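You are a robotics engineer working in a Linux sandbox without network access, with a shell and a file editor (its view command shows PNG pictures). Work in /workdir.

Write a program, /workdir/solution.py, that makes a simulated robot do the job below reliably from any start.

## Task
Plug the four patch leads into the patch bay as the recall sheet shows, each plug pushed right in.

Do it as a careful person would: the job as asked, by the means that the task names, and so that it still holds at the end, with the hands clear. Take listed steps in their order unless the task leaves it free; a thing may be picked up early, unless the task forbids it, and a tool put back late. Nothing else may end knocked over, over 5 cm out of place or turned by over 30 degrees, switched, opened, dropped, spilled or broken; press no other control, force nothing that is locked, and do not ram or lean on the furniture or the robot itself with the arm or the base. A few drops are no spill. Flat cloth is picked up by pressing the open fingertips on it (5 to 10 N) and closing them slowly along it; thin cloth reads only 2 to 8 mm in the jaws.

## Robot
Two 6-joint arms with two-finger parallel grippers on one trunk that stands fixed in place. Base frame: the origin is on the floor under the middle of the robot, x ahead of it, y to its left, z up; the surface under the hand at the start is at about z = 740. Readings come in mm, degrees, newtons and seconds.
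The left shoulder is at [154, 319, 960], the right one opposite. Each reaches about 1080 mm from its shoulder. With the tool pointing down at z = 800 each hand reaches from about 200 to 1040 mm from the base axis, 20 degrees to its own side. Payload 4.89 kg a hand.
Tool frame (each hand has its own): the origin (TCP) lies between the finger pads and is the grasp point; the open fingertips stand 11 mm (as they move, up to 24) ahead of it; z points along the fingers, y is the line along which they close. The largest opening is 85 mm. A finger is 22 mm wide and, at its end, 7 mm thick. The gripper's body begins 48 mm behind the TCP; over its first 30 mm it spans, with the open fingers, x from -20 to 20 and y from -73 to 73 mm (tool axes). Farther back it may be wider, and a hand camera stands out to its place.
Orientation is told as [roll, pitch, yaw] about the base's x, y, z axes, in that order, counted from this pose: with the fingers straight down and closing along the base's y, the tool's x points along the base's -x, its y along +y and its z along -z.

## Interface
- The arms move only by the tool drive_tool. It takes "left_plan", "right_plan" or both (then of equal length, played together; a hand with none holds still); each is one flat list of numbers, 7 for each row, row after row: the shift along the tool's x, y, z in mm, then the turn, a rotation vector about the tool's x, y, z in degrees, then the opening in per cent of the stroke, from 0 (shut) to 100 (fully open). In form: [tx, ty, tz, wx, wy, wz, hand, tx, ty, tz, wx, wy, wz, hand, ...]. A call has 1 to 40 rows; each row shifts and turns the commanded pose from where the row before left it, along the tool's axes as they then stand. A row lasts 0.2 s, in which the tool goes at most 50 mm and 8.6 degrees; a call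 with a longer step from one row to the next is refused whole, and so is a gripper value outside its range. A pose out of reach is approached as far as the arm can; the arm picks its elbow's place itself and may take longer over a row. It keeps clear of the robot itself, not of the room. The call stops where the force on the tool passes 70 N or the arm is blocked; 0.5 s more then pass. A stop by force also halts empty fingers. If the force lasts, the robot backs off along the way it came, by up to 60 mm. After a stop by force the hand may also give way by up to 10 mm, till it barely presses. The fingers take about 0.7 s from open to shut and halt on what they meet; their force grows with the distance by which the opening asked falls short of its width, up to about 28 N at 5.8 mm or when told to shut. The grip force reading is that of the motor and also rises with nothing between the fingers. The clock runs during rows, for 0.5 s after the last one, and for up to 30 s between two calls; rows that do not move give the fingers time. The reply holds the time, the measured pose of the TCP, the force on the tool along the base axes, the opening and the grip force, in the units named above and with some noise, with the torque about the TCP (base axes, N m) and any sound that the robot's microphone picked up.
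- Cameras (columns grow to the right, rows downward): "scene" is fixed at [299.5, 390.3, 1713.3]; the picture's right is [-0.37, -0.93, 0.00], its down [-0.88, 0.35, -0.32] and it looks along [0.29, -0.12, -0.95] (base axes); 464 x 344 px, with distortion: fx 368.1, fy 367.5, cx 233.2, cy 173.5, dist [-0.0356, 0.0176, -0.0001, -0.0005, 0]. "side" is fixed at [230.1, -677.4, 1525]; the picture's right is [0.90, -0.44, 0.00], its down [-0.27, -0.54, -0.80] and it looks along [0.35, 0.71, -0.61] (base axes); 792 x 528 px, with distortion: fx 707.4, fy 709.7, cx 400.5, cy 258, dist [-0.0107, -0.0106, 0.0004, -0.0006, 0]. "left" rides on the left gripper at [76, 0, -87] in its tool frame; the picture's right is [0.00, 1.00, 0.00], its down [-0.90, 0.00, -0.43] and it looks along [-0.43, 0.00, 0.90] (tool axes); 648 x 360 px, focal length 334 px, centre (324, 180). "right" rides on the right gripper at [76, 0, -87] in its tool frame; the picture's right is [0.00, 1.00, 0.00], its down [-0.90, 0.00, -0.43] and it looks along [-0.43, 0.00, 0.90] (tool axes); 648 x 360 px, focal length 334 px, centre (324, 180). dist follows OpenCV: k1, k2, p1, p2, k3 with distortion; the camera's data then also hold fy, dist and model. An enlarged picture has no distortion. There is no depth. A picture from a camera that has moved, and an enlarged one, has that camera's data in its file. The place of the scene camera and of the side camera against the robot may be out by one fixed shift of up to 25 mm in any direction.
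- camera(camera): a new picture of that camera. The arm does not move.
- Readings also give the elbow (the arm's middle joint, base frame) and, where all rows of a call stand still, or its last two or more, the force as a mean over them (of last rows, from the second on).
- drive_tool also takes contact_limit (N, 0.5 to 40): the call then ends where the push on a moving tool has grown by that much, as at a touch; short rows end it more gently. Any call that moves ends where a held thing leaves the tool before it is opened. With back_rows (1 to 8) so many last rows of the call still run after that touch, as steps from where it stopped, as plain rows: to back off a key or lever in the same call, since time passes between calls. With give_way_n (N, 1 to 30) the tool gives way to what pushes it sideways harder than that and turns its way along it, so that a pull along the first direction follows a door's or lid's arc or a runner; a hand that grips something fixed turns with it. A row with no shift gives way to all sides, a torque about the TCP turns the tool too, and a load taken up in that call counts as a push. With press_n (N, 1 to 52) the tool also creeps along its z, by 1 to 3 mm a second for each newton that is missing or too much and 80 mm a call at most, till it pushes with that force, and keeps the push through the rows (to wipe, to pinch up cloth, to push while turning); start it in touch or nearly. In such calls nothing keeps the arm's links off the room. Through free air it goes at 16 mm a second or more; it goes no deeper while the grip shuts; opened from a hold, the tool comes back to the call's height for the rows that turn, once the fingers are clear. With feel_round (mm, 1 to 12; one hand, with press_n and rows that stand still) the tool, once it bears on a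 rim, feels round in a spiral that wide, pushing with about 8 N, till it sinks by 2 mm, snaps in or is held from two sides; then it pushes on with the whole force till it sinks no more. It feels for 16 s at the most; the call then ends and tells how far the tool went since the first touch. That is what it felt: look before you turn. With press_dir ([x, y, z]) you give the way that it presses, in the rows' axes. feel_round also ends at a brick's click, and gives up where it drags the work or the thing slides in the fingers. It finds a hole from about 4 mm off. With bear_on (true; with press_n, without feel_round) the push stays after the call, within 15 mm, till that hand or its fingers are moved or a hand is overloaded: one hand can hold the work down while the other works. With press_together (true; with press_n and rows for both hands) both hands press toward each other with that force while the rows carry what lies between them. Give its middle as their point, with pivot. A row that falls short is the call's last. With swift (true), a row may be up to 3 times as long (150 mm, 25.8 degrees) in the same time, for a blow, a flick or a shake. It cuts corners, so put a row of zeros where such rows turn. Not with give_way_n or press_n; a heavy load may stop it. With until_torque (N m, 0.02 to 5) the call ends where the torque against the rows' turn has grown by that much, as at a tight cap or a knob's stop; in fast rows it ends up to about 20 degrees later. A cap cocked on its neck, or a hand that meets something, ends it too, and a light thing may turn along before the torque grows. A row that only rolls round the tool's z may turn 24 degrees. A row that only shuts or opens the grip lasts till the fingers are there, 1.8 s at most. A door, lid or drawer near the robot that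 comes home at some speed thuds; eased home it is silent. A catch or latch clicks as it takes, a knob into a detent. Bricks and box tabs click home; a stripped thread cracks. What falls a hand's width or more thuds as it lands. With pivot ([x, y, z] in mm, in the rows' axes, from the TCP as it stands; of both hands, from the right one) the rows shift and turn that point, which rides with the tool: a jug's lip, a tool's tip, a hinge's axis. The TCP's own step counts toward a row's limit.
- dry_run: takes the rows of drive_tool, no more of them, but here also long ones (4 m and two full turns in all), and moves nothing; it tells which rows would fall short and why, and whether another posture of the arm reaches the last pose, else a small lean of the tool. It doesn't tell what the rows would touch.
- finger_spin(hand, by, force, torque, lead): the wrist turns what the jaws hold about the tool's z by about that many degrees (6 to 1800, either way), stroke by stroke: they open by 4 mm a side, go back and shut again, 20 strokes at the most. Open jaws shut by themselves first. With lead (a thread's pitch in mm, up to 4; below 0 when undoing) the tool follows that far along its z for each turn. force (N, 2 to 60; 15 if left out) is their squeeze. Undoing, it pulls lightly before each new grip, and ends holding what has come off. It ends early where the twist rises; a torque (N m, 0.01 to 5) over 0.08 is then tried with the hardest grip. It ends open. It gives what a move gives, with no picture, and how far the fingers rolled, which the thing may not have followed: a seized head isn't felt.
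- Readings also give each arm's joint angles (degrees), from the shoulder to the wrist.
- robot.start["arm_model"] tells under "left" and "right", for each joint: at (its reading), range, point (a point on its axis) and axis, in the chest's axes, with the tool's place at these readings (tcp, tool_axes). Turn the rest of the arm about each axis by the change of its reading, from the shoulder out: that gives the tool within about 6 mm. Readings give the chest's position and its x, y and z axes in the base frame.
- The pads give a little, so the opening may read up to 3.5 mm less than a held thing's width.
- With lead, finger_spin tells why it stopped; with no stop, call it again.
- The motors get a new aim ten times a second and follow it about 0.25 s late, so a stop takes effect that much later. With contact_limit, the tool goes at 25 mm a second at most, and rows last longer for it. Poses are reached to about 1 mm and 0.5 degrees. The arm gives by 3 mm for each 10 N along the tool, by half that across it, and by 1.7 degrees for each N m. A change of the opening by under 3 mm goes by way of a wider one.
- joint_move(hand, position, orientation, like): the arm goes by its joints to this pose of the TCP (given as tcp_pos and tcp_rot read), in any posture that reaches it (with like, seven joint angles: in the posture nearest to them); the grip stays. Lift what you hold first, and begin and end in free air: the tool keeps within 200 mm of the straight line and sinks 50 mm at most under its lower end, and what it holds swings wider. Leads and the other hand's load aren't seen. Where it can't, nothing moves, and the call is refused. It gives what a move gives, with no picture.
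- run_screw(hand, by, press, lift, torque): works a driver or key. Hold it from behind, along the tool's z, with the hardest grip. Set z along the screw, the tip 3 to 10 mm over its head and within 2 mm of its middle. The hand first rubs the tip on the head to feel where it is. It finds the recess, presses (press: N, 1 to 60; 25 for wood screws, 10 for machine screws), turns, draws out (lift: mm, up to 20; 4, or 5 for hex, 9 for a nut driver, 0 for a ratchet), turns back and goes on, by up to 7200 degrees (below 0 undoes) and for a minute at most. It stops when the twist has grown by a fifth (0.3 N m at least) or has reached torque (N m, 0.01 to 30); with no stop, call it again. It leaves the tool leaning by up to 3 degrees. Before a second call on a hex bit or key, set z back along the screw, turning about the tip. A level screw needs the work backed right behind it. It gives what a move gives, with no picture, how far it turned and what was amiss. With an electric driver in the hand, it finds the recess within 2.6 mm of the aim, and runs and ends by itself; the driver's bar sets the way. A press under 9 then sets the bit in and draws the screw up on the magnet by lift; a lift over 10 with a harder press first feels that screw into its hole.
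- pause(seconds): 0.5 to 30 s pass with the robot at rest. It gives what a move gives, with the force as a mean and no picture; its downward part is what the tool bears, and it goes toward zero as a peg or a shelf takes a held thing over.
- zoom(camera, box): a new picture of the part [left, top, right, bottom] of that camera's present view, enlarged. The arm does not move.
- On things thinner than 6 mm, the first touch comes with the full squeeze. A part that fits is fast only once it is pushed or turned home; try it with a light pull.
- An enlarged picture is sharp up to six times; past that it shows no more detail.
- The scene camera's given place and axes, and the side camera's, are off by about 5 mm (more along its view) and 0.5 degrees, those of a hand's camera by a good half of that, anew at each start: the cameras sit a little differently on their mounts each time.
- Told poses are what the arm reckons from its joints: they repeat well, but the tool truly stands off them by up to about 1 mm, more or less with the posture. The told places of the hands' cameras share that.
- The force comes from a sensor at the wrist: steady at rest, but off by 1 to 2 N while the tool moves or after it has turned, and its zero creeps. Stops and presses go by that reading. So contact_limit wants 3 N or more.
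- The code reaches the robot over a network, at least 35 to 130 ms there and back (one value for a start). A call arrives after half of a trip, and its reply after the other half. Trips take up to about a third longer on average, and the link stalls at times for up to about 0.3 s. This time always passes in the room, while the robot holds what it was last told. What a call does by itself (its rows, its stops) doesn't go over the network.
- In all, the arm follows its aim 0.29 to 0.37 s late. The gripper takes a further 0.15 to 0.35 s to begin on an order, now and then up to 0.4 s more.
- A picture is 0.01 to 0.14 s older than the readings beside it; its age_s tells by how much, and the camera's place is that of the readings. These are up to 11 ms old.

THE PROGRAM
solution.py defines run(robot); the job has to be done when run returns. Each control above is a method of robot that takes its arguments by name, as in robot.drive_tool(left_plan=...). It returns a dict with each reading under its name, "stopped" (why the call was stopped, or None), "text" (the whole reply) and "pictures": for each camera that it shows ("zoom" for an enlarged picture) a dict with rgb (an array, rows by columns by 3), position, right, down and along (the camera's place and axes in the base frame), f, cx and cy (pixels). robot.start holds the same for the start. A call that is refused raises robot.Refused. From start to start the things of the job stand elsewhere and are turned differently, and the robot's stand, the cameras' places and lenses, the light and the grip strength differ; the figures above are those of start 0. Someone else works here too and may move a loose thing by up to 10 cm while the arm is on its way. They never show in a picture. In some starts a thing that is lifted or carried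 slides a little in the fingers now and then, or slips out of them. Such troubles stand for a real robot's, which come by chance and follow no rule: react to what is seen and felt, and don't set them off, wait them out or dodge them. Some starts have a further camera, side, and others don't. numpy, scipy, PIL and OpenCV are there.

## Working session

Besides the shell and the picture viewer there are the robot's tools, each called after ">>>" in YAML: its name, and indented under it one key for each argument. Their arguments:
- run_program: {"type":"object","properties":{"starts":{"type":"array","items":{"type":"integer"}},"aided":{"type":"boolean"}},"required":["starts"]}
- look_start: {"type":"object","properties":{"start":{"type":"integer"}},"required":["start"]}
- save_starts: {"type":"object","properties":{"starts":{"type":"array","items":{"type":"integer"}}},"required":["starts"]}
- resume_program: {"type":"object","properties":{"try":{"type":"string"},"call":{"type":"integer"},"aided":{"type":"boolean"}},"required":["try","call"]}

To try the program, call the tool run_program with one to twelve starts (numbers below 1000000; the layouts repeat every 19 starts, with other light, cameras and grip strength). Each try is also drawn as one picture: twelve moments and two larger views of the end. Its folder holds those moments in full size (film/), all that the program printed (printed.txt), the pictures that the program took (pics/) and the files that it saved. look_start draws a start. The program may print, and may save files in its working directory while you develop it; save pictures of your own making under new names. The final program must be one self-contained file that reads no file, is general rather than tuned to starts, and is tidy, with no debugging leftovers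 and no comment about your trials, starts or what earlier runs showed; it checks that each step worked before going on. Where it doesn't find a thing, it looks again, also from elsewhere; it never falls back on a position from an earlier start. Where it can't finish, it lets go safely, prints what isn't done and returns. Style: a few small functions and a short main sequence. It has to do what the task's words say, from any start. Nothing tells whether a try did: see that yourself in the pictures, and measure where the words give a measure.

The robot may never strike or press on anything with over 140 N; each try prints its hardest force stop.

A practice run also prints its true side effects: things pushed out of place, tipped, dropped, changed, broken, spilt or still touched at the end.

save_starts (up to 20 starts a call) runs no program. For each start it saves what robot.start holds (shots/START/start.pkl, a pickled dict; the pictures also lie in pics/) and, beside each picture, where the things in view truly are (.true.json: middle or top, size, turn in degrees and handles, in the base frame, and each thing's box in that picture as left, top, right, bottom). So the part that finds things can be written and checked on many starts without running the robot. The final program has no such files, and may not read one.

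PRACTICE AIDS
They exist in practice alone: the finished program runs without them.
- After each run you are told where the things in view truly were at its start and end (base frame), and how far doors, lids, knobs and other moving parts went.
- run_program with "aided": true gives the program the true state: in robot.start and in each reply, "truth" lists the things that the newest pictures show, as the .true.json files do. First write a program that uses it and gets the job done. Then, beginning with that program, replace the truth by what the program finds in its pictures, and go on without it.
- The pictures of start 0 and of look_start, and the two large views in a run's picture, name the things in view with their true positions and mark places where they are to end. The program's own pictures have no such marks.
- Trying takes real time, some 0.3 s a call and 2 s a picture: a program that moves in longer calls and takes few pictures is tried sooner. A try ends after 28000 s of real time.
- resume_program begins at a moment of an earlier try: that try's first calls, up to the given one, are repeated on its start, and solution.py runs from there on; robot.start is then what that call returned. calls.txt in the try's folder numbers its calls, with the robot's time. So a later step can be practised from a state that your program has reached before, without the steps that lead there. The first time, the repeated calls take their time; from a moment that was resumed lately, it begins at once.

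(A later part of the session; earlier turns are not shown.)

```bash
cd /workdir/dev; cat > t34.py <<'E'
import glob,re,numpy as np
def nums(s): return np.array([float(x) for x in re.findall(r'-?\d+\.\d*',s)])
n=0;ok=0
for d in sorted(glob.glob('../runs/02[0-9]*')):
    L=open(d+'/log.txt').read().split('\n')
    for i,l in enumerate(L):
        if "'feel_round'" in l:
            a,b=nums(L[i-1]),nums(l); n+=1
            res=next((x for x in L[i+1:i+8] if x.startswith(('pressed','TROUBLE'))),'?')
            dr=b[4:7]-a[4:7]
            h=[x for x in L[i-12:i] if x.startswith(('held','SLIP'))][-1:]
            if 'True' in res and abs(dr).max()<2: ok+=1; continue
            print(d[8:],b[0],'x',round(a[1]),'pitch',a[5],'d',np.round(b[1:4]-a[1:4],1),'dr',np.round(dr,1),'F0',a[7:10],'g',a[11],'dt',round(b[0]-a[0]),re.sub(' +',' ',res)[:32], re.sub(r'.*\| ','',h[0]) if h and '|' in h[0] else '')
print(n,ok)
E
python3 t34.py
```

```text
020_start1 106.9 x 762 pitch -45.7 d [ -1.5   0.1 -32.8] dr [-0.2 -4.2  0.3] F0 [ 0.5  0.  -0.9] g 27.0 dt 7 pressed [-0.8 0.6 -1.4] True err 0.6 -0.7 -1.1 y -0.3
020_start1 254.0 x 760 pitch -34.4 d [ -0.6   1.  -32.3] dr [ 0.3 -2.8  0.2] F0 [ 1.3 -0.3  0. ] g 27.1 dt 7 pressed [-0.7 0.3 -0.6] True err -0.5 0.4 -1.0 y -1.3
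020_start1 346.0 x 767 pitch -45.2 d [ -0.6   1.4 -28.9] dr [-2.3 -5.4  1.4] F0 [1.9 0.2 1. ] g 26.8 dt 7 pressed [-0.3 1.4 3. ] True err 0.4 -0.8 4.1 y -2.3
020_start1 502.9 x 769 pitch -67.1 d [ -3.5   3.3 -34. ] dr [-0.9 -3.4  1.3] F0 [ 1.  -0.1 -0.6] g 26.9 dt 11 pressed [-3.1 3.1 -1.5] True err -0.1 0.1 -1.3 y -1.2
020_start1 570.7 x 721 pitch -44.9 d [ -0.7   0.7 -34.2] dr [ 0.5 -2.3  0.1] F0 [ 0.3  0.7 -1. ] g 26.9 dt 7 pressed [-0.8 0.6 -1.9] True err 0.1 -1.2 -1.8 y -1.8
020_start1 636.1 x 720 pitch -52.8 d [  0.1   0.6 -34.8] dr [ 0.7 -2.5 -0.1] F0 [-0.2  0.3 -0.5] g 26.8 dt 5 pressed [-0.1 0.2 -2.1] True err -0.8 0.5 -1.1 y -0.9
020_start2 104.1 x 787 pitch -46.1 d [  0.1   0.7 -34.2] dr [ 0.2 -3.9  0.4] F0 [0.1 0.3 0.4] g 44.3 dt 7 pressed [-0.9 0.1 -1.3] True err 1.0 -0.1 -0.1 y -2.1
020_start2 169.4 x 745 pitch -46.8 d [ -1.   -0.5 -32.2] dr [-0.3 -2.2  0.4] F0 [0.  0.5 0.1] g 45.3 dt 6 pressed [-1.3 -0.1 -0. ] True err 0.3 -0.2 0.1 y -0.8
020_start2 331.1 x 785 pitch -56.0 d [ -0.4   0.  -33.5] dr [ 0.7 -3.2 -0.3] F0 [ 0.1 -0.1 -0.1] g 44.8 dt 6 pressed [-0.8 0.6 -0.8] True err 0.9 -1.4 -0.1 y -0.7
020_start2 445.7 x 750 pitch -56.9 d [ -0.7  -0.1 -32.5] dr [-0.3 -4.9  0.7] F0 [-0.2 -0.3  0.5] g 44.8 dt 7 pressed [-0.8 0.1 -1.3] True err 1.9 -1.7 0.7 y -0.7
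020_start2 712.0 x 734 pitch -58.6 d [ -0.3  -0.6 -33.9] dr [ 0.3 -3.1  0. ] F0 [0.7 0.3 0.6] g 45.0 dt 7 pressed [-0.7 -0.1 -0.9] True err 1.6 -1.4 -1.0 y -0.6
020_start2 900.1 x 743 pitch -45.3 d [ -1.4   0.3 -33.3] dr [ 0.  -3.   0.1] F0 [-0.3  0.3 -0.7] g 45.0 dt 6 pressed [-1.4 0. -0.8] True err 0.4 -0.7 -0.3 y 1.0
020_start4 105.3 x 821 pitch -56.4 d [ -0.6   1.3 -34.1] dr [ 0.3 -4.8  0.2] F0 [0.9 0.4 0.3] g 32.6 dt 7 pressed [-0.6 0.3 -2. ] True err 1.1 -1.6 -0.7 y 0.7
020_start4 172.0 x 779 pitch -55.6 d [ -1.2  -0.2 -33.3] dr [ 0.8 -2.3 -0.4] F0 [-0.6 -0.4 -1.3] g 32.5 dt 7 pressed [-0.9 0. -1.1] True err -0.8 0.3 -0.7 y -1.4
020_start4 253.9 x 813 pitch -46.0 d [ -1.1  -0.2 -32.9] dr [-0.4 -2.5  0.5] F0 [ 0.6 -0.5 -0.1] g 32.9 dt 6 pressed [-0.9 0.6 -1. ] True err 1.1 -1.4 -0.5 y -1.2
020_start4 424.5 x 832 pitch -38.5 d [ -2.8   1.7 -25.7] dr [-0.5 -9.2 -0.3] F0 [-1.5  1.6  0.2] g 32.9 dt 7 pressed [-2.8 2.6 6.7] True 
020_start4 576.4 x 831 pitch -51.1 d [ -0.1   0.4 -33.7] dr [ 0.5 -3.8  0. ] F0 [0.2 0.6 0.5] g 33.1 dt 7 pressed [-0.6 -0.1 -2. ] True err -0.6 0.5 -0.9 y -0.4
020_start4 645.5 x 778 pitch -54.5 d [ -0.4   0.1 -34.6] dr [-0.8 -6.   1.2] F0 [ 0.9 -0.1 -0.1] g 33.2 dt 7 pressed [ 0.1 -0. -2.8] True err -0.8 0.8 -0.4 y 0.6
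020_start4 712.2 x 788 pitch -56.2 d [ -0.7   0.5 -32.7] dr [ 1.2 -3.  -0.9] F0 [0.3 0.1 0. ] g 32.6 dt 6 pressed [-1.2 0.2 -0.8] True err 1.6 -1.7 -0.6 y -1.2
020_start8 106.1 x 919 pitch -58.0 d [ -1.2   0.  -34.1] dr [ 0.1 -3.5  0. ] F0 [ 0.7  0.3 -0.8] g 35.8 dt 5 pressed [-0.4 0. -1.7] True err 1.5 -0.8 -1.4 y -0.4
020_start8 257.7 x 925 pitch -35.8 d [ -0.9   0.4 -33.2] dr [ 0.1 -4.1  0.1] F0 [ 0.6 -0.1 -0.6] g 36.0 dt 6 pressed [-1.1 0. -1.2] True err 0.9 -0.9 -0.4 y 1.1
020_start8 427.7 x 920 pitch -45.3 d [ -1.3   0.  -34.7] dr [-0.4 -4.9 -0.6] F0 [0.2 0.2 1. ] g 35.7 dt 7 pressed [-0.5 0.5 -2.1] True err 0.6 -0.4 -1.0 y -0.0
020_start8 589.0 x 915 pitch -48.8 d [ -1.   -0.3 -34. ] dr [-0.4 -3.7 -0.2] F0 [ 0.4  0.2 -0.4] g 35.5 dt 6 pressed [-1. -0.1 -1.9] True 
020_start8 657.0 x 878 pitch -44.8 d [ -1.7   0.7 -33.8] dr [-0.8 -2.5  0. ] F0 [ 0.   0.1 -0.8] g 36.4 dt 7 pressed [-1.1 0.4 -1.1] True 
020_start8 726.3 x 870 pitch -57.7 d [ -0.9  -0.9 -33.7] dr [ 0.6 -4.8 -0.6] F0 [-0.2  1.   0.5] g 36.2 dt 6 pressed [-0.4 -0.5 -2. ] True err 0.9 0.1 -1.8 y -1.1
020_start9 104.1 x 857 pitch -44.9 d [ -1.2  -0.2 -32.4] dr [ 0.5 -3.3  0.1] F0 [-0.7 -0.2  0.1] g 36.9 dt 6 pressed [-1. -0.1 -0.9] True err -0.0 -1.0 -0.6 y -0.5
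020_start9 407.6 x 858 pitch -34.7 d [ -0.9   0.7 -32.9] dr [-0.6 -2.3  0.4] F0 [-0.1  0.1  0.3] g 36.8 dt 6 pressed [-0.2 0.9 -1. ] True err 1.1 -0.6 -0.8 y 1.0
020_start9 655.0 x 825 pitch -37.8 d [ -1.6   1.1 -33.1] dr [ 0.3 -2.   0.4] F0 [-0.4  0.1 -0.3] g 36.7 dt 5 pressed [-0.9 0.4 -0.3] True err 0.6 -1.2 -1.0 y 1.1
020_start9 740.4 x 846 pitch -45.3 d [ -0.2   0.5 -33.1] dr [-0.1 -4.  -0.1] F0 [ 0.2  0.7 -0.5] g 36.8 dt 6 pressed [-0.6 0.8 -1.3] True 
020_start9 877.3 x 808 pitch -42.3 d [ -1.3   0.6 -32.7] dr [-0.2 -3.3 -0.1] F0 [ 0.5  0.  -0.2] g 36.6 dt 6 pressed [-1. 0.4 -1.2] True 
021_start10 260.4 x 755 pitch -46.3 d [  0.1  -0.7 -34.6] dr [ 0.5 -3.   0.4] F0 [ 0.2 -0.1 -0.8] g 40.8 dt 7 pressed [-0.8 -0.2 -2.6] True err -0.0 -2.1 -0.2 y 0.5
021_start10 344.3 x 800 pitch -45.4 d [  0.3  -0.4 -35.1] dr [ 0.1 -3.3  0.4] F0 [ 0.1 -1.  -0.5] g 40.7 dt 7 pressed [-0.3 -0.2 -3.5] True err -1.4 -0.6 -1.0 y 1.4
021_start10 501.3 x 800 pitch -45.4 d [ -0.5   2.1 -35.8] dr [ 0.2 -2.5  0.1] F0 [0.2 0.4 0.2] g 41.1 dt 6 pressed [-0.6 1.8 -3.6] True err 0.5 -2.3 -1.7 y 0.9
021_start10 648.9 x 794 pitch -55.3 d [  0.   -0.2 -35.1] dr [ 0.7 -2.8 -0.3] F0 [-0.1 -0.3  0.1] g 40.8 dt 7 pressed [-0.6 0.2 -3.4] True 
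021_start10 711.1 x 755 pitch -45.9 d [ -1.2   0.  -35. ] dr [ 0.2 -3.   0.2] F0 [ 0.3  0.2 -0.1] g 41.2 dt 6 pressed [-0.9 0.2 -3. ] True err -0.9 -0.8 -0.7 y 0.8
021_start10 775.5 x 753 pitch -45.0 d [ -0.1   0.9 -35. ] dr [ 0.6 -2.5 -0.4] F0 [ 0.  -0.1 -0.6] g 40.6 dt 6 pressed [ 0. 0.8 -2.7] True err -0.2 -1.4 -1.3 y 1.2
021_start12 101.2 x 817 pitch -55.2 d [ -1.3  -0.7 -32.3] dr [ 0.1 -4.4  0. ] F0 [ 0.2  0.4 -0.1] g 21.8 dt 5 pressed [-1.6 -0.9 -1.1] True err -0.9 0.1 -0.1 y 0.3
021_start12 252.5 x 826 pitch -48.7 d [ -1.6  -1.4 -33.4] dr [ 0.2 -3.3  0. ] F0 [ 0.7 -0.3  0.4] g 22.0 dt 7 pressed [-1.9 -1.1 -1.4] True err 0.4 -1.1 0.4 y 0.4
021_start12 342.4 x 816 pitch -46.5 d [ -1.3   0.3 -33.8] dr [-0.6 -4.7  0.2] F0 [-0.4 -0.5  0.5] g 21.5 dt 7 pressed [-1. 0.1 -2.2] True err -1.3 0.9 0.1 y -0.4
021_start12 487.6 x 809 pitch -55.8 d [ -1.6  -0.9 -33.6] dr [ 0.5 -3.8 -0.3] F0 [-0.2 -0.2  0.2] g 22.1 dt 6 pressed [-1.5 -0.8 -1.3] True 
021_start12 549.5 x 773 pitch -54.9 d [ -2.   -0.2 -32.6] dr [-0.9 -3.   0.4] F0 [0.  0.2 0.1] g 22.0 dt 5 pressed [-1.8 -0.5 -1.2] True err -0.1 -0.6 -0.1 y -0.5
021_start13 101.7 x 854 pitch -47.2 d [ -0.8  -0.6 -32.9] dr [-1.1 -3.6  0.5] F0 [-0.3  0.3  0.8] g 23.1 dt 7 pressed [-1. -0.3 -0.8] True err 0.0 0.6 -0.6 y -1.1
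021_start13 285.1 x 809 pitch -61.7 d [  0.    0.1 -34.4] dr [-2.1 -4.4  1.8] F0 [ 0.5 -0.2  0.1] g 22.8 dt 7 pressed [-0.4 -0. -2.5] True err 0.8 -0.2 -0.9 y -1.4
021_start13 369.3 x 872 pitch -46.5 d [  0.2   0.1 -33.8] dr [-0.5 -3.4  0.8] F0 [0.1 0.5 0.1] g 22.8 dt 6 pressed [-0.4 -0.5 -1.7] True err -0.4 1.1 -0.6 y 0.3
021_start13 544.6 x 844 pitch -54.6 d [  0.   -0.4 -33.8] dr [-0.4 -5.  -0.2] F0 [0.5 1.  0.4] g 23.0 dt 6 pressed [-0.2 0. -2.1] True err -0.6 1.4 -1.4 y -0.3
021_start13 613.9 x 831 pitch -45.9 d [ -1.   -0.2 -33.5] dr [-0.4 -3.6  0.2] F0 [0.6 0.3 0. ] g 22.8 dt 7 pressed [-0.6 -0.2 -1.5] True err 0.7 -0.1 -1.2 y -0.1
021_start13 697.3 x 833 pitch -67.9 d [  0.1  -0.6 -29.7] dr [-0.9 -3.1  1. ] F0 [0.2 0.5 0. ] g 23.2 dt 6 pressed [0.8 0. 2. ] False err -0.0 0.8 -1.0 y -0.0
021_start13 809.6 x 805 pitch -43.8 d [ -1.2  -0.2 -33. ] dr [ 0.2 -2.1 -0.1] F0 [0.3 0.3 0.3] g 22.8 dt 6 pressed [-1.1 -0.7 -1. ] True err 0.7 0.0 -1.1 y -0.4
021_start13 876.4 x 792 pitch -55.4 d [ -0.9  -0.4 -33.9] dr [-0.2 -4.   0.2] F0 [-0.1  0.4  0.5] g 23.0 dt 7 pressed [-1.1 -0.6 -1.5] True err -0.0 0.7 -0.5 y -1.0
021_start15 99.4 x 714 pitch -45.7 d [ -0.6   0.6 -33.3] dr [ 0.3 -2.7  0.2] F0 [0.3 1.1 0.2] g 37.1 dt 7 pressed [-1.3 -0.2 -0.6] True 
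021_start15 401.7 x 716 pitch -36.9 d [ -1.6   0.7 -33.2] dr [ 0.7 -3.3 -0.3] F0 [ 1.  -0.5 -0.1] g 36.6 dt 6 pressed [-1. 0.8 -0.8] True err -0.3 0.8 -0.2 y 0.2
021_start15 543.2 x 706 pitch -68.9 d [ -0.4   0.4 -26.9] dr [-0.7 -2.3  0.6] F0 [-0.1 -0.3  0.1] g 36.9 dt 6 pressed [-0.1 0.8 5.3] False err -0.7 1.1 0.1 y 0.0
021_start15 661.8 x 670 pitch -55.6 d [ -1.    0.2 -24. ] dr [-1.9 -0.4  4.7] F0 [ 0.1 -0.2  0.4] g 36.6 dt 20 pressed [-0.5 0.2 -0.4] True err 0.3 -0.3 0.7 y -0.8
021_start15 730.7 x 662 pitch -59.6 d [ -1.6  -0.4 -33.3] dr [-0.1 -3.8  0.3] F0 [0.8 0.1 0.4] g 37.1 dt 6 pressed [-1.3 -0.1 -1.5] True err -0.4 1.0 0.1 y -0.8
021_start17 96.7 x 709 pitch -46.3 d [ -1.3   0.7 -33.7] dr [ 0.1 -2.6  0.2] F0 [-0.3 -0.5  0. ] g 35.1 dt 5 pressed [-0.9 0. -1.4] True err -0.5 1.2 -0.7 y 0.6
021_start17 163.1 x 666 pitch -57.1 d [ -1.2   0.8 -32.7] dr [ 0.3 -2.5 -0.1] F0 [ 0.8 -0.5  1.1] g 34.5 dt 7 pressed [-1.5 -0. -1.2] True err -1.3 1.8 -0.9 y 1.1
021_start17 250.1 x 696 pitch -45.6 d [ -0.7   0.2 -33.3] dr [ 0.1 -3.3  0.1] F0 [-0.2 -1.5 -0.5] g 34.6 dt 7 pressed [-0.7 -0.1 -1.9] True err -1.1 1.9 -0.7 y 0.1
021_start17 414.0 x 721 pitch -35.3 d [ -1.4   0.5 -34.2] dr [ 0.1 -3.2 -1.1] F0 [-0.1  0.6 -0.1] g 34.4 dt 7 pressed [-1. 1. -2.] True 
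021_start17 480.9 x 656 pitch -45.3 d [ -0.7   0.  -34. ] dr [-1.  -2.4  0.8] F0 [-0.2  0.2  0.8] g 35.0 dt 7 pressed [-1.4 0.2 -1.6] True err 0.1 1.3 -0.7 y 0.5
021_start17 643.4 x 724 pitch -35.8 d [ -1.9   0.8 -31. ] dr [ 0.3 -5.2 -0.9] F0 [ 0.1 -0.1 -1. ] g 34.3 dt 9 pressed [-1.8 0.6 0.6] False err -1.0 1.2 -1.3 y -1.1
021_start17 756.7 x 675 pitch -46.6 d [ -1.7   0.1 -34.1] dr [-0.6 -2.5  0.5] F0 [-0.1 -0.2  0.1] g 34.9 dt 6 pressed [-1.7 0.5 -1.7] True err -0.6 1.5 -0.6 y 0.5
021_start17 827.0 x 679 pitch -56.5 d [ -1.3   0.6 -33.9] dr [ 0.  -3.3  0. ] F0 [-0.4  0.3 -0.1] g 35.1 dt 8 pressed [-1.6 0.7 -1.7] True err -0.6 1.2 -1.5 y 0.1
022_start14 94.8 x 804 pitch -67.6 d [ -1.7  -0.7 -27.1] dr [-0.6 -3.5  0.5] F0 [-0.3 -0.3 -0.1] g 42.9 dt 6 pressed [-0.9 -0.3 5.8] False 
022_start14 415.1 x 693 pitch -66.4 d [ -1.8   0.  -21.1] dr [ 0.7 -1.4  0. ] F0 [0.5 0.1 0.4] g 43.7 dt 4 pressed [-1.8 -0.7 11.7] False err -0.8 1.6 1.4 y -1.2
022_start14 544.5 x 758 pitch -55.9 d [ -0.4   0.2 -34.1] dr [ 1.  -4.4 -0.1] F0 [ 0.4 -0.1 -1. ] g 44.3 dt 6 pressed [-0.1 -0. -2.1] True err -0.2 1.4 -0.6 y -1.1
022_start14 704.3 x 716 pitch -34.7 d [ -1.    0.4 -33.7] dr [ 0.4 -3.  -0.1] F0 [-0.2 -1.3  0.1] g 43.7 dt 6 pressed [-0.4 0.4 -1.3] True 
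022_start14 771.9 x 723 pitch -45.4 d [ -0.7   0.1 -33.6] dr [-0.5 -2.2  1.2] F0 [0.5 0.6 0.1] g 43.8 dt 8 pressed [-0.2 0.1 -0.9] True err 1.4 -0.6 -0.8 y 1.2
022_start18 102.4 x 889 pitch -51.6 d [ -1.   -0.1 -33.5] dr [-0.5 -4.8  0.7] F0 [-0.5  0.6 -0.9] g 29.6 dt 6 pressed [-0.4 -0.2 -1.5] True err 0.0 -0.2 0.3 y 1.6
022_start18 167.8 x 847 pitch -56.5 d [ -1.6   0.  -32.5] dr [-0.5 -2.2  1.2] F0 [ 0.  -0.2  0.3] g 29.7 dt 9 pressed [-1.3 -0.4 -0.2] True err 1.7 -1.6 -0.3 y 0.9
022_start18 251.3 x 893 pitch -47.5 d [ -0.3   0.  -33. ] dr [ 0.2 -3.7  0.3] F0 [ 0.7 -0.2  0.9] g 30.1 dt 6 pressed [ 0.1 -0.3 -1.3] True err -1.0 1.4 -0.0 y -0.7
022_start18 340.4 x 889 pitch -55.8 d [ -0.8   0.  -34.2] dr [-0.7 -4.2  0.4] F0 [-0.8  0.4 -0.3] g 30.8 dt 6 pressed [-0.8 0.5 -2.6] True 
022_start18 408.7 x 847 pitch -51.0 d [  0.   -0.4 -33.3] dr [-0.9 -5.   0.8] F0 [0.1 0.4 0.1] g 30.1 dt 7 pressed [-0.3 -0.3 -1.3] True err 0.8 -0.5 0.6 y 2.9
022_start18 582.9 x 882 pitch -55.1 d [ -0.3  -0.3 -35.7] dr [-1.1 -7.9  1.4] F0 [ 0.3  0.5 -0.4] g 30.0 dt 9 pressed [ 0.1 -0.4 -3.5] True err -1.5 1.1 0.2 y 6.1
022_start18 646.5 x 844 pitch -47.6 d [ -0.6   0.6 -33.3] dr [-0.4 -4.6  0.7] F0 [-0.1  0.6 -0.1] g 29.4 dt 6 pressed [-1. 0.2 -1.3] True err 1.1 -1.6 -0.3 y 2.2
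022_start18 708.0 x 844 pitch -68.2 d [ -1.6   0.1 -29.7] dr [ 0.  -2.5  0. ] F0 [1.  0.4 0.7] g 29.9 dt 6 pressed [-0.2 0.4 3. ] False 
022_start5 102.3 x 745 pitch -59.4 d [ -1.    0.5 -34.4] dr [ 0.6 -3.7  0.3] F0 [ 1.   0.8 -0.1] g 31.7 dt 7 pressed [-1.2 -0. -1.9] True err 0.7 -2.4 -0.7 y -0.1
022_start5 168.3 x 702 pitch -57.6 d [ -1.4   0.1 -34.2] dr [ 0.1 -3.4  0.3] F0 [ 1.3 -0.2 -0.2] g 32.0 dt 7 pressed [-1.5 0.5 -1.4] True err -0.9 -0.7 -1.1 y -1.3
022_start5 252.2 x 743 pitch -47.7 d [ -2.6  -0.1 -34.4] dr [ 0.8 -3.6 -0.7] F0 [-0.2  0.3 -0.4] g 32.2 dt 5 pressed [-2. 0.1 -2.1] True err -0.6 -1.0 -0.7 y -1.4
022_start5 408.9 x 754 pitch -35.6 d [ -1.7   2.4 -34.9] dr [ 0.1 -2.   0.3] F0 [ 0.   0.2 -0.7] g 31.8 dt 6 pressed [-1.3 1.8 -2.1] True err 1.4 -3.7 -2.2 y -1.4
022_start5 475.7 x 695 pitch -53.9 d [  0.2   1.1 -34.1] dr [ 0.7 -4.1 -0.2] F0 [-0.4 -0.3 -0.1] g 32.2 dt 6 pressed [ 0.7 1. -2.5] True err 0.1 -1.4 -0.4 y 0.0
022_start5 860.2 x 601 pitch -73.2 d [  0.2  -0.3 -21.8] dr [-2.  -1.8  1.7] F0 [ 0.7 -0.8  0.6] g 31.4 dt 6 pressed [ 0.5 0.2 10.7] False err 0.7 -3.0 -0.2 y 0.9
022_start5 984.3 x 610 pitch -44.7 d [ -1.3  -1.2 -32.3] dr [-0.5 -2.1  0.9] F0 [-0.2  0.2  0.1] g 31.8 dt 7 pressed [-1.4 -1.2 -0.2] True err 0.5 -2.3 0.4 y 1.1
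022_start5 1225.2 x 612 pitch -37.6 d [ -0.2  -0.1 -22. ] dr [ 0.4 -1.2  0.4] F0 [ 0.2 -0.2  0.2] g 31.9 dt 4 pressed [ 0.1 -0.6 9.4] False err 0.3 0.2 -0.3 y -0.2
022_start5 1447.3 x 609 pitch -44.9 d [  2.4   4.5 -45. ] dr [ 0.  -1.2  0.7] F0 [-0.6  0.   0.4] g 27.9 dt 15 TROUBLE no entry 
022_start6 99.3 x 763 pitch -45.7 d [ -1.    1.2 -32.6] dr [ 0.  -3.7 -0.3] F0 [-0.3  0.5 -0.3] g 26.8 dt 5 pressed [-1.2 1.1 -0.3] True err -0.7 -0.2 0.7 y 0.1
022_start6 244.4 x 743 pitch -35.4 d [ -1.1   0.9 -31.1] dr [ 0.3 -2.4  0.2] F0 [-0.5  0.7 -0.5] g 26.8 dt 6 pressed [-1.7 0.6 -0.1] True 
022_start6 322.4 x 774 pitch -68.0 d [ -1.2   1.9 -33.1] dr [ 0.5 -2.8 -0.2] F0 [-0.3  0.8 -0.7] g 27.0 dt 6 pressed [-1.4 1.8 -1. ] True err 0.3 -0.9 0.1 y 2.6
022_start6 390.6 x 697 pitch -50.1 d [ -1.    1.  -33.1] dr [ 0.1 -3.5 -0.3] F0 [-0.6  0.9  0.1] g 27.0 dt 6 pressed [-1.1 0.7 -0.9] True err -0.6 -0.1 -0.2 y 2.2
022_start6 550.9 x 784 pitch -45.9 d [ -0.8   0.6 -32.6] dr [ 0.1 -3.1 -0.1] F0 [-0.4  0.1  0.1] g 26.8 dt 6 pressed [-1.2 1.1 -0.4] True err -0.6 -0.2 0.9 y 0.1
022_start6 612.0 x 734 pitch -44.6 d [ -1.9   0.9 -32.3] dr [ 0.  -2.1 -0.2] F0 [-0.3  0.1  0.5] g 26.6 dt 6 pressed [-1.4 1.1 -0.1] True err -1.2 0.7 0.4 y 2.6
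022_start6 671.4 x 739 pitch -57.6 d [ -0.7   0.4 -33.9] dr [ 0.1 -4.7 -0.1] F0 [ 0.3 -0.7 -0.3] g 26.9 dt 7 pressed [-1.2 0.6 -1.4] True err 0.7 -0.8 0.8 y 1.7
022_start7 103.1 x 908 pitch -50.7 d [ -0.4   0.1 -28.6] dr [ 0.5 -3.8 -0.3] F0 [ 0.2 -0.2  0.4] g 30.7 dt 5 pressed [-1.1 -0.5 2.2] False err -0.0 -0.4 -1.6 y -0.5
022_start7 515.5 x 908 pitch -46.7 d [ -0.6  -1.  -34.3] dr [-0.3 -4.   0.9] F0 [ 0.4 -0.9 -0.3] g 30.9 dt 6 pressed [-0.4 -0.6 -1.6] True err -0.3 -0.2 -1.0 y 1.1
022_start7 675.5 x 913 pitch -46.1 d [ -1.1   0.5 -34. ] dr [-0.4 -3.9  0. ] F0 [-0.1  0.1  0.8] g 31.4 dt 6 pressed [-0.6 0.7 -2.4] True err -1.2 0.2 -2.4 y -1.1
022_start7 739.5 x 867 pitch -67.5 d [ -1.7  -0.2 -30.3] dr [-0.6 -2.9  0.5] F0 [ 0.4  0.2 -1. ] g 30.9 dt 6 pressed [-1.8 -0.7 2.3] False err -0.4 -0.3 -1.9 y -1.4
< truncated lines 96-100 >
...-0.3 -4.1  0.9] F0 [0.1 0.3 0.1] g 27.9 dt 7 pressed [-1.7 -0.5 -0.5] True 
023_start0 435.7 x 718 pitch -46.0 d [ -1.2   1.3 -33.6] dr [-0.1 -4.   0.8] F0 [ 0.3 -0.1  0.1] g 27.5 dt 6 pressed [-1.4 1.1 -1.6] True 
023_start0 591.4 x 707 pitch -45.6 d [ -0.8   0.1 -31.5] dr [-0.3 -2.7  0.7] F0 [0.2 0.3 0.2] g 28.0 dt 7 pressed [-1.2 -0.2 -0. ] True 
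023_start11 104.5 x 810 pitch -45.6 d [ -0.1  -0.7 -32.8] dr [ 0.1 -3.1  0.1] F0 [0.5 0.  0.4] g 29.0 dt 6 pressed [-0.6 -0.3 -1.3] True 
023_start11 168.4 x 771 pitch -56.3 d [ -1.4   0.6 -32.4] dr [-1.1 -2.1  0.6] F0 [ 0.8  0.2 -0.4] g 28.5 dt 7 pressed [-1. 0.4 -0.6] True err -0.2 0.5 -1.0 y -0.2
023_start11 254.3 x 803 pitch -45.0 d [ -0.9  -0.2 -33. ] dr [ 0.5 -3.6 -0.2] F0 [-0.3  0.1  0.1] g 29.3 dt 7 pressed [-0.8 -0.4 -0.9] True 
023_start11 409.9 x 818 pitch -37.0 d [ -0.5  -0.3 -34.9] dr [ 0.3 -2.6  2. ] F0 [-0.4  0.4 -0.1] g 28.7 dt 20 pressed [-0.8 -0.6 -2.9] True 
023_start11 568.8 x 818 pitch -55.6 d [ -1.    0.3 -34.2] dr [ 0.3 -4.  -0.3] F0 [ 0.3  0.6 -0.2] g 29.4 dt 6 pressed [-0.8 -0.3 -1.8] True err 0.5 0.3 -1.5 y -0.4
023_start11 706.7 x 777 pitch -56.8 d [ -1.3  -0.3 -33.2] dr [ 0.3 -2.3 -0.3] F0 [-0.1  0.4 -0.5] g 28.9 dt 7 pressed [-1.5 -0. -1.1] True err -0.6 0.9 -1.6 y -0.4
023_start14 384.8 x 804 pitch -55.1 d [ 5.6 -0.6 -5.8] dr [ 0.8 -0.3 -0.5] F0 [ 0.4  0.  -1.1] g 43.4 dt 18 TROUBLE no entry 
023_start14 523.2 x 805 pitch -38.8 d [ -0.3   0.  -32.5] dr [ 0.  -3.  -0.2] F0 [-0.3  0.4 -0.6] g 43.9 dt 7 pressed [-0.3 0. -0.1] True 
023_start14 703.2 x 806 pitch -59.4 d [ -0.4   0.2 -32.3] dr [-0.1 -2.2  0. ] F0 [-0.3  0.5 -0.5] g 44.1 dt 7 pressed [-1. 0.2 0. ] True err -1.8 1.7 1.0 y 0.8
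023_start14 1167.9 x 760 pitch -56.3 d [ -0.9  -0.2 -32.2] dr [-0.1 -2.7  0.4] F0 [-0.8 -0.1  0.3] g 43.9 dt 6 pressed [-1.2 -0.6 -0.6] True err 1.6 -1.1 0.2 y -1.4
023_start14 1354.2 x 807 pitch -46.1 d [  4.4  -3.8 -12. ] dr [ 0.  -0.2  0.1] F0 [ 0.4 -0.2  0.5] g 43.3 dt 17 TROUBLE no entry err 1.7 -1.8 4.7 y 16.3
023_start14 1403.6 x 807 pitch -46.2 d [ -2.1   6.2 -11.9] dr [-0.6 -0.1  1.1] F0 [-0.5 -1.1  1.1] g 43.7 dt 19 TROUBLE no entry 
023_start3 104.0 x 804 pitch -45.8 d [ -1.8   0.  -32.7] dr [-0.3 -3.1  0.3] F0 [ 0.2  0.2 -0.6] g 27.4 dt 6 pressed [-1.3 -0.5 -1. ] True err -0.1 -0.5 -0.6 y 1.2
023_start3 252.0 x 797 pitch -49.0 d [ -1.   -0.8 -33.3] dr [ 0.5 -3.3 -0.5] F0 [ 1.1 -0.9  0.2] g 26.5 dt 6 pressed [-1. -0.6 -0.5] True err -0.7 0.2 -0.2 y -1.0
023_start3 342.5 x 803 pitch -56.9 d [ -0.6  -0.9 -34.6] dr [ 0.9 -4.8 -1.2] F0 [0.9 0.4 0. ] g 26.9 dt 5 pressed [-0.8 -0.3 -2.5] True 
023_start3 406.4 x 760 pitch -44.1 d [ -0.9  -0.4 -32.5] dr [-0.4 -2.4  0.4] F0 [ 0.6 -0.1  0.2] g 26.8 dt 5 pressed [-0.9 -0.6 -0.5] True err 0.5 -0.4 -0.9 y 1.4
023_start3 498.6 x 806 pitch -56.0 d [ -1.5  -0.3 -34.1] dr [-1.1 -4.2  0.6] F0 [-0.1  0.6  0.5] g 27.5 dt 7 pressed [-1.1 -0. -1.5] True err 0.9 -1.3 -0.8 y -0.3
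023_start5 103.0 x 746 pitch -57.3 d [ -1.9  -0.2 -34.6] dr [ 1.1 -3.5 -0.5] F0 [ 0.  -0.1  0.2] g 31.8 dt 5 pressed [-1.8 0.1 -2.2] True err 0.7 -2.4 -1.6 y -0.2
023_start5 169.1 x 706 pitch -58.2 d [ -2.5   0.  -32.5] dr [ 0.9 -2.1 -0.1] F0 [ 0.1 -0.2 -0.7] g 32.3 dt 6 pressed [-2.2 -0.1 -0.6] True err -1.6 -0.3 -1.4 y 0.1
023_start5 256.3 x 742 pitch -48.0 d [ -2.4  -0.2 -35. ] dr [ 1.7 -3.6 -1.2] F0 [ 0.4  0.  -0.6] g 31.2 dt 5 pressed [-2.3 -0.3 -3.2] True err 1.0 -2.1 -1.6 y -1.9
023_start5 961.2 x 688 pitch -54.5 d [-5.5 -1.9 -8.3] dr [-0.4 -0.4 -2.8] F0 [-0.6 -0.5 -0.2] g 31.8 dt 18 TROUBLE no entry err -0.8 0.6 -2.5 y -7.1
023_start5 1055.2 x 698 pitch -42.0 d [  0.2   2.5 -25.6] dr [ 0.7 -3.5 -0.1] F0 [ 0.   0.  -0.3] g 32.3 dt 5 pressed [ 0.6 2.2 -2.7] True err 0.7 0.5 -1.1 y -1.0
023_start5 1378.4 x 718 pitch -52.6 d [ -1.6   0.9 -35.8] dr [-1.1 -4.3  1.3] F0 [-0.6  0.3 -0.1] g 31.7 dt 7 pressed [-1.9 0.6 -3.4] True err -2.3 -0.3 -1.9 y 1.5
023_start5 1443.3 x 683 pitch -57.2 d [ -2.3   3.1 -35. ] dr [ 0.7 -3.9 -0.1] F0 [-1.1  0.5 -0.2] g 31.9 dt 7 pressed [-2.1 2.6 -3.2] True err -1.7 -0.3 -1.8 y -0.2
024_start24 190.5 x 712 pitch -49.5 d [ -6.3   0.7 -30.8] dr [ 0.4 -4.  -0.3] F0 [-1.3  0.6  4. ] g 37.8 dt 10 pressed [-7.2 0.7 3.1] True err -0.6 0.8 2.4 y -1.6
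024_start24 979.5 x 659 pitch -47.3 d [ -3.2   0.9 -31. ] dr [-0.4 -3.   0. ] F0 [-0.1  0.4  1.5] g 37.5 dt 10 pressed [-3.3 0.7 1.8] True 
024_start24 1869.0 x 642 pitch -62.6 d [-4.1  4.3 -2. ] dr [-1.3 -0.3 -1.3] F0 [-1.1 -0.7  4.6] g 37.9 dt 17 TROUBLE no entry 
024_start26 112.6 x 910 pitch -52.0 d [ -3.1   0.  -35. ] dr [ 0.9 -6.3 -0.5] F0 [-0.9  0.5  0.6] g 39.5 dt 7 pressed [-2.4 -0.1 -2.9] True err 0.2 -1.7 -0.1 y -0.4
024_start26 183.6 x 871 pitch -45.1 d [ -2.6   0.1 -27.5] dr [ 1.2 -1.1 -0.3] F0 [ 0.2 -0.6  0. ] g 39.4 dt 4 pressed [-2.6 -0. 2.8] False err 0.2 -2.0 -0.5 y -0.0
024_start26 407.0 x 872 pitch -45.1 d [ -2.1  -0.3 -28.2] dr [ 0.1 -0.8  0.4] F0 [-0.6 -1.  -0.2] g 39.9 dt 4 pressed [-2.2 0.2 2.8] False err -2.9 0.4 -0.4 y 0.4
024_start26 552.6 x 910 pitch -45.9 d [ -2.   -0.6 -33. ] dr [ 0.  -3.4  0.4] F0 [-0.5 -0.8  0.3] g 39.7 dt 6 pressed [-2.4 -0.3 -1.4] True 
024_start26 737.6 x 914 pitch -44.9 d [ -1.5   1.1 -33.9] dr [-0.5 -2.6  0.7] F0 [-0.1  0.  -0.5] g 39.5 dt 5 pressed [-1.4 1.6 -1.5] True 
024_start33 298.2 x 802 pitch -42.9 d [ -1.4   0.1 -34. ] dr [-0.3 -5.3  0.2] F0 [ 0.6 -0.7  0.6] g 21.3 dt 6 pressed [-1.6 0.2 -2.1] True 
024_start33 409.4 x 809 pitch -46.0 d [ -2.3  -0.7 -32.1] dr [ 0.4 -2.  -0.1] F0 [-0.1  0.3  0.3] g 21.3 dt 5 pressed [-1.9 -0.4 0.1] True 
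024_start33 499.1 x 815 pitch -54.0 d [ -0.2  -0.1 -34.6] dr [ 0.5 -4.5  0.4] F0 [0.1 0.1 0.9] g 20.8 dt 6 pressed [-0.6 0. -2.2] True err -1.6 1.6 -1.9 y 0.0
024_start33 621.7 x 762 pitch -45.7 d [ -1.8   0.8 -32.9] dr [ 0.1 -2.   0.1] F0 [-1.1  1.8 -0.2] g 20.4 dt 5 pressed [-1.9 -0.1 -0.7] True err 0.5 -1.8 -0.9 y 0.1
024_start33 799.0 x 796 pitch -46.1 d [  0.2   0.4 -34.6] dr [ 0.4 -4.4 -0.5] F0 [0.5 0.1 0.4] g 20.4 dt 6 pressed [-0.4 0.9 -2.6] True 
024_start33 1026.3 x 786 pitch -45.0 d [ -2.8  -0.6 -26.3] dr [-0.5 -1.1  3.7] F0 [-0.4  0.2  1. ] g 21.2 dt 19 pressed [-3.2 -0.7 4.7] False err -1.6 0.5 -1.1 y -1.1
024_start33 1133.5 x 758 pitch -43.1 d [ -2.   -0.2 -33.5] dr [ 0.  -3.4  0.3] F0 [-0.2 -0.4 -0.1] g 21.0 dt 7 pressed [-1.8 0.2 -0.9] True err -0.2 -1.2 -1.7 y 0.2
024_start33 1198.6 x 747 pitch -44.5 d [ -1.9   0.8 -33. ] dr [ 0.  -2.3  0.6] F0 [ 0.  -0.9  1.3] g 20.5 dt 5 pressed [-1.4 0.3 -1.1] True err -0.7 -0.3 -1.3 y 0.8
024_start35 120.3 x 771 pitch -46.7 d [ -0.8   0.1 -32.9] dr [-0.3 -3.1  0.1] F0 [ 0.5  0.  -0.3] g 43.9 dt 6 pressed [-0.9 -0. -0.4] True 
024_start35 213.5 x 774 pitch -46.3 d [ -0.3  -0.2 -32.9] dr [ 0.3 -3.7  0.1] F0 [-0.2 -0.4  0.3] g 44.0 dt 6 pressed [ 0. -0.5 -0.2] True 
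024_start35 309.5 x 769 pitch -45.8 d [ -0.1  -0.9 -29.4] dr [ 0.2 -4.3  0. ] F0 [-0.3  0.6 -0.1] g 44.3 dt 5 pressed [-0.9 -0.8 3. ] False err 0.3 0.5 -0.9 y -0.4
024_start35 665.8 x 728 pitch -56.6 d [ -0.7  -0.3 -33.5] dr [ 0.1 -4.5  0.4] F0 [ 0.3 -0.4 -0.5] g 44.0 dt 7 pressed [-0.6 -0.4 -1.2] True err 1.6 -1.3 -0.8 y -0.0
024_start35 756.7 x 768 pitch -45.3 d [ -0.5   0.1 -32.7] dr [ 0.  -2.7  0.5] F0 [ 0.6  0.2 -0.1] g 44.0 dt 7 pressed [-0.7 -0.7 -0. ] True 
024_start35 819.6 x 732 pitch -43.7 d [ -1.2   0.  -27.5] dr [-0.2 -1.   0.1] F0 [0.1 0.5 0.2] g 43.3 dt 5 pressed [-1. -0.1 3.5] False err 0.3 -0.6 -0.5 y -0.4
024_start35 973.4 x 728 pitch -46.6 d [ -0.7   0.  -32.3] dr [-0.5 -2.1  0. ] F0 [-0.7 -0.2  0. ] g 43.9 dt 6 pressed [-1. 0.1 0.2] True err -0.1 -0.3 -0.7 y 0.1
024_start37 111.8 x 891 pitch -45.4 d [ -1.9  -0.2 -33.4] dr [ 0.5 -5.   0.1] F0 [-0.1  0.3 -0.3] g 21.6 dt 7 pressed [-1.4 -0.3 -1.3] True 
024_start37 269.7 x 895 pitch -45.5 d [ -1.7   0.1 -33.1] dr [ 0.5 -4.   0.4] F0 [ 0.3  0.  -0.7] g 21.8 dt 6 pressed [-1.6 -0.3 -0.7] True 
024_start37 366.0 x 892 pitch -46.2 d [ -2.1   0.4 -34.9] dr [-0.1 -5.3 -0.4] F0 [-0.6 -0.1  0. ] g 22.0 dt 6 pressed [-1.3 1. -2.2] True err -0.6 0.1 -0.3 y -1.4
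024_start37 703.9 x 888 pitch -44.6 d [ -1.8   0.8 -32.1] dr [ 0.8 -4.1 -0.5] F0 [-0.6 -0.3 -0.4] g 21.7 dt 5 pressed [-1.8 0.4 -1.1] True err -2.1 1.3 0.1 y -0.3
024_start37 767.1 x 854 pitch -45.4 d [ -1.2   1.  -32.7] dr [-0.9 -2.   0.5] F0 [-0.5  0.3 -0.7] g 22.3 dt 5 pressed [-0.8 0.9 -0.3] True err -0.3 0.8 -0.8 y 0.9
024_start37 846.4 x 851 pitch -56.3 d [ -2.    1.1 -32.3] dr [ 0.  -2.  -0.4] F0 [ 0.6 -0.7  0.4] g 21.6 dt 5 pressed [-1.4 1.6 -0.6] True err 0.7 -0.6 -0.7 y -0.3
024_start52 300.5 x 807 pitch -41.5 d [  5.9   2.2 -26.3] dr [ 2.3 -7.9 -2. ] F0 [0.1 0.2 4.3] g 27.4 dt 8 TROUBLE no entry 
024_start52 558.2 x 818 pitch -45.6 d [ -0.6  -0.2 -32.5] dr [ 0.6 -4.5 -0.1] F0 [-0.1  0.2  0.3] g 27.7 dt 6 pressed [-1.4 -0.6 -0.8] True err 0.2 -1.1 1.2 y 1.4
024_start52 905.6 x 799 pitch -45.7 d [ -1.3   1.5 -33.5] dr [ 0.1 -3.4  0.1] F0 [-0.2  0.7  0. ] g 27.4 dt 6 pressed [-1.5 1.2 -1. ] True err 0.6 -1.4 0.4 y 0.2
024_start52 1059.9 x 789 pitch -55.7 d [ -2.1   0.5 -33. ] dr [-0.5 -4.2  0.2] F0 [-0.4  0.2  0.1] g 28.1 dt 6 pressed [-2.2 0.8 -1.1] True err -2.2 0.6 0.9 y -0.6
024_start52 1136.0 x 760 pitch -42.7 d [ -1.    0.2 -25.3] dr [-1.5 -0.9  4.2] F0 [-0.6  0.2  0.7] g 27.9 dt 19 pressed [-1. 0.2 0.4] True err -0.2 -0.2 1.0 y 0.4
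024_start52 1246.1 x 747 pitch -57.2 d [ -1.5  -0.2 -32.2] dr [ 0. -2.  0.] F0 [ 0.3 -0.6  0.4] g 28.4 dt 6 pressed [-2.1 0.2 -0. ] True err 0.6 -0.9 0.7 y 1.1
025_start24 756.6 x 746 pitch -45.0 d [ -3.1   1.2 -28.9] dr [-0.7 -0.1  0.4] F0 [0.9 0.6 7.1] g 37.7 dt 10 pressed [-3.5 0.5 5.8] False err -0.7 0.6 1.9 y -0.3
026_start25 106.7 x 764 pitch -45.1 d [ -2.7   0.7 -33.6] dr [ 0.1 -5.2 -0.2] F0 [ 0.4 -0.6 -0.1] g 29.8 dt 5 pressed [-2.4 1.1 -1.5] True 
026_start25 254.9 x 742 pitch -44.5 d [ -2.4  -0.2 -32.4] dr [ 0.1 -3.2  0.1] F0 [ 0.5 -0.5  0.3] g 29.7 dt 6 pressed [-2.9 -0.2 -0.6] True 
026_start25 523.0 x 782 pitch -23.9 d [ -1.3   1.5 -24.5] dr [-0.5 -2.1 -0.1] F0 [-0.1 -0.1  0.5] g 29.5 dt 5 pressed [-2. 1.9 6.2] False err -1.6 0.3 -0.8 y 0.1
026_start25 654.6 x 786 pitch -52.1 d [ -2.5   0.8 -32.8] dr [ 0.7 -3.  -0.4] F0 [-0.2 -1.   0.4] g 30.1 dt 6 pressed [-2.1 0.2 -0.5] True 
026_start25 895.6 x 702 pitch -47.1 d [ -1.7   0.4 -21.9] dr [-1.  -1.4  0. ] F0 [-0.5 -0.1  0.5] g 29.9 dt 10 pressed [-2.5 0.8 9.3] False err -2.9 1.5 -0.9 y -0.7
026_start45 112.0 x 906 pitch -51.1 d [ -0.1   0.1 -31.7] dr [-1.3 -8.9  1. ] F0 [ 0.  -0.8 -0.7] g 29.7 dt 8 pressed [-0.8 0.2 -0.1] False err -0.6 0.8 -1.2 y -2.1
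026_start45 395.2 x 870 pitch -45.0 d [ -1.4   0.1 -33. ] dr [ 0.9 -2.2 -0.9] F0 [-0.6  0.2  0.8] g 30.1 dt 6 pressed [-1.5 -0.1 -0.5] True err -1.4 1.5 -1.6 y -1.3
026_start45 664.6 x 912 pitch -48.8 d [  0.    0.  -36.1] dr [-0.9 -6.4  0.8] F0 [ 0.7 -0.3 -0.6] g 29.9 dt 6 pressed [-0.2 -0.3 -4. ] True err -0.1 0.2 -1.8 y -0.3
026_start45 979.2 x 911 pitch -38.9 d [  1.4  -0.9 -49.9] dr [ 0.3 -1.  -0.3] F0 [ 1.2 -0.3  0.2] g 30.1 dt 9 TROUBLE no entry 
026_start45 1078.8 x 908 pitch -48.7 d [ -0.2  -0.1 -34.6] dr [ 0.3 -5.1  0. ] F0 [ 0.2 -0.1 -0.3] g 30.1 dt 7 pressed [-0.4 -0.4 -2.3] True err 0.3 0.7 -0.6 y -2.2
026_start45 1175.9 x 910 pitch -47.5 d [ 4.8 -1.8 -8.6] dr [ 2.2 -9.  -0.2] F0 [-0.3  0.8 -0.3] g 29.8 dt 8 TROUBLE no entry 
026_start45 1319.5 x 916 pitch -45.3 d [ -0.3  -0.6 -28.8] dr [ 0.2 -2.2 -0.3] F0 [-0.3 -0.2 -0.2] g 29.6 dt 6 pressed [-0.4 0.1 2.3] False err 0.0 0.3 -1.5 y -0.9
026_start45 1482.5 x 868 pitch -35.5 d [  1.6  -0.5 -33.5] dr [-0.8 -3.5  0.6] F0 [-0.6 -0.1 -0.1] g 29.3 dt 5 pressed [ 1.3 -0.4 -1.5] True err 0.6 0.5 -1.2 y 1.1
026_start45 1588.7 x 911 pitch -45.7 d [ 1.6 -5.6 -7.7] dr [-0.1 -0.5 -0.7] F0 [ 0.9 -0.6  0.5] g 29.8 dt 18 TROUBLE no entry err -1.7 2.2 -1.7 y -0.5
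026_start45 1742.3 x 914 pitch -46.4 d [ -0.7   0.3 -34.4] dr [ 0.5 -3.4 -0.3] F0 [0.3 0.8 0.1] g 29.7 dt 6 pressed [-1. 0.1 -1.9] True 
026_start45 1828.5 x 917 pitch -51.4 d [ -0.5  -0.4 -33.3] dr [ 0.2 -2.6 -0.4] F0 [-0.1 -0.8 -0.4] g 29.7 dt 5 pressed [-0.6 0. -1. ] True 
026_start45 1915.0 x 917 pitch -51.2 d [ -1.3  -0.6 -33.3] dr [ 0.8 -2.7 -0.7] F0 [ 0.1 -0.5 -0.5] g 30.1 dt 6 pressed [-0.8 -0.3 -1.4] True 
026_start54 111.3 x 773 pitch -40.0 d [ -0.8  -0.6 -32.7] dr [-0.1 -3.1  0. ] F0 [0.3 0.5 0.2] g 29.4 dt 5 pressed [-0.7 -0.4 -0.6] True err 73.9 -14.6 -29.7 y -31.1
026_start54 412.4 x 774 pitch -44.7 d [ -1.   -0.7 -33.8] dr [ 0.1 -3.8  0.2] F0 [-0.1 -0.7  0.6] g 29.1 dt 6 pressed [-0.9 -0.9 -1.4] True 
026_start54 1231.6 x 776 pitch -47.1 d [ -1.2   0.  -32.7] dr [-0.3 -2.   0.6] F0 [ 0.  -0.3  0.5] g 28.5 dt 7 pressed [-1.2 -0.8 -0.3] True 
026_start54 1298.0 x 728 pitch -55.3 d [ -1.    0.2 -22.7] dr [-1.1 -0.8  0.6] F0 [-0.4  0.6  1.8] g 29.4 dt 5 pressed [-2. 0.1 7.1] False err 1.6 -1.4 -0.0 y 0.6
026_start54 1432.4 x 774 pitch -47.8 d [ -0.7   0.  -33.2] dr [-0.2 -4.9  0.4] F0 [0.5 0.3 0. ] g 28.9 dt 7 pressed [-0.9 -0.2 -1.1] True 
026_start54 1589.8 x 772 pitch -44.5 d [ -0.8   0.  -32.9] dr [-0.4 -3.8 -0.1] F0 [0.5 0.2 0.3] g 29.0 dt 7 pressed [-1. 0.2 -0.5] True err -0.5 0.9 0.7 y 0.3
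026_start54 1650.6 x 731 pitch -45.3 d [ -1.7  -0.2 -32.3] dr [ 0.4 -2.9 -0.1] F0 [-0.2  0.5  0.6] g 28.2 dt 6 pressed [-1.8 0. -0.3] True err 0.2 0.0 0.8 y 1.6
026_start56 106.5 x 891 pitch -45.9 d [ -1.5  -0.2 -32.7] dr [ 0.  -3.  -0.1] F0 [-0.3  0.7 -0.2] g 28.6 dt 6 pressed [-1.3 -1. -0.7] True 
026_start56 168.7 x 848 pitch -46.2 d [ -1.6  -0.5 -32.3] dr [ 0.3 -3.6  0.1] F0 [0.1 0.3 0. ] g 29.1 dt 6 pressed [-1.4 -0.8 -0.8] True err 1.1 -1.9 0.5 y 0.1
026_start56 257.7 x 895 pitch -46.5 d [ -1.3  -0.4 -33.1] dr [ 0.5 -2.4 -0.3] F0 [ 0.  -0.2  0.4] g 28.8 dt 5 pressed [-1.2 -0.6 -0.8] True 
026_start56 352.6 x 892 pitch -44.7 d [ -0.9  -0.2 -33.3] dr [ 0.4 -3.1 -0.7] F0 [ 0.1 -0.3  0.3] g 29.0 dt 7 pressed [-0.9 0. -0.8] True err -0.6 -0.3 0.1 y 0.6
026_start56 709.0 x 888 pitch -44.1 d [ -1.7  -0.9 -25.4] dr [-1.3 -1.7  3.8] F0 [ 0.3 -0.1 -0.3] g 29.1 dt 19 pressed [-2.4 -0.8 3.8] False 
026_start71 205.5 x 800 pitch -44.1 d [ -0.2  -0.9 -33.4] dr [ 0.8 -4.  -0.4] F0 [ 0.8 -0.2 -0.1] g 37.5 dt 5 pressed [-0.3 -0.6 -1.1] True err 5.4 -2.8 -0.9 y 4.4
026_start71 357.3 x 806 pitch -48.1 d [ -0.3  -1.2 -32.4] dr [ 0.5 -2.3  0.1] F0 [0.2 0.2 0.3] g 38.1 dt 6 pressed [-0.7 -0.8 -0.3] True err -0.1 0.2 -0.5 y 0.5
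026_start71 483.3 x 759 pitch -46.8 d [ -0.8  -0.6 -33.8] dr [-0.5 -4.3  0.5] F0 [0.  0.3 0.1] g 38.3 dt 5 pressed [-0.8 -0.2 -1.2] True err 0.3 -0.6 -1.0 y -0.3
026_start71 569.3 x 819 pitch -55.3 d [ -2.4  -0.7 -33. ] dr [ 0.  -2.8  0. ] F0 [-0.1 -0.2 -0.1] g 37.8 dt 6 pressed [-2.2 -0.9 -0.6] True err 0.6 -0.5 -1.1 y -1.0
026_start71 748.4 x 798 pitch -45.8 d [ -0.7   0.3 -33.5] dr [ 0.8 -3.6 -0.6] F0 [0.4 0.  0.4] g 37.7 dt 7 pressed [-1. 0.6 -1.3] True err 1.0 -1.1 -1.0 y 0.3
026_start71 914.7 x 788 pitch -44.8 d [ -1.4  -0.5 -33.2] dr [ 0.4 -2.9  0.1] F0 [ 0.3 -0.4 -0.3] g 37.2 dt 6 pressed [-1.2 -0.3 -1.2] True 
262 65
```

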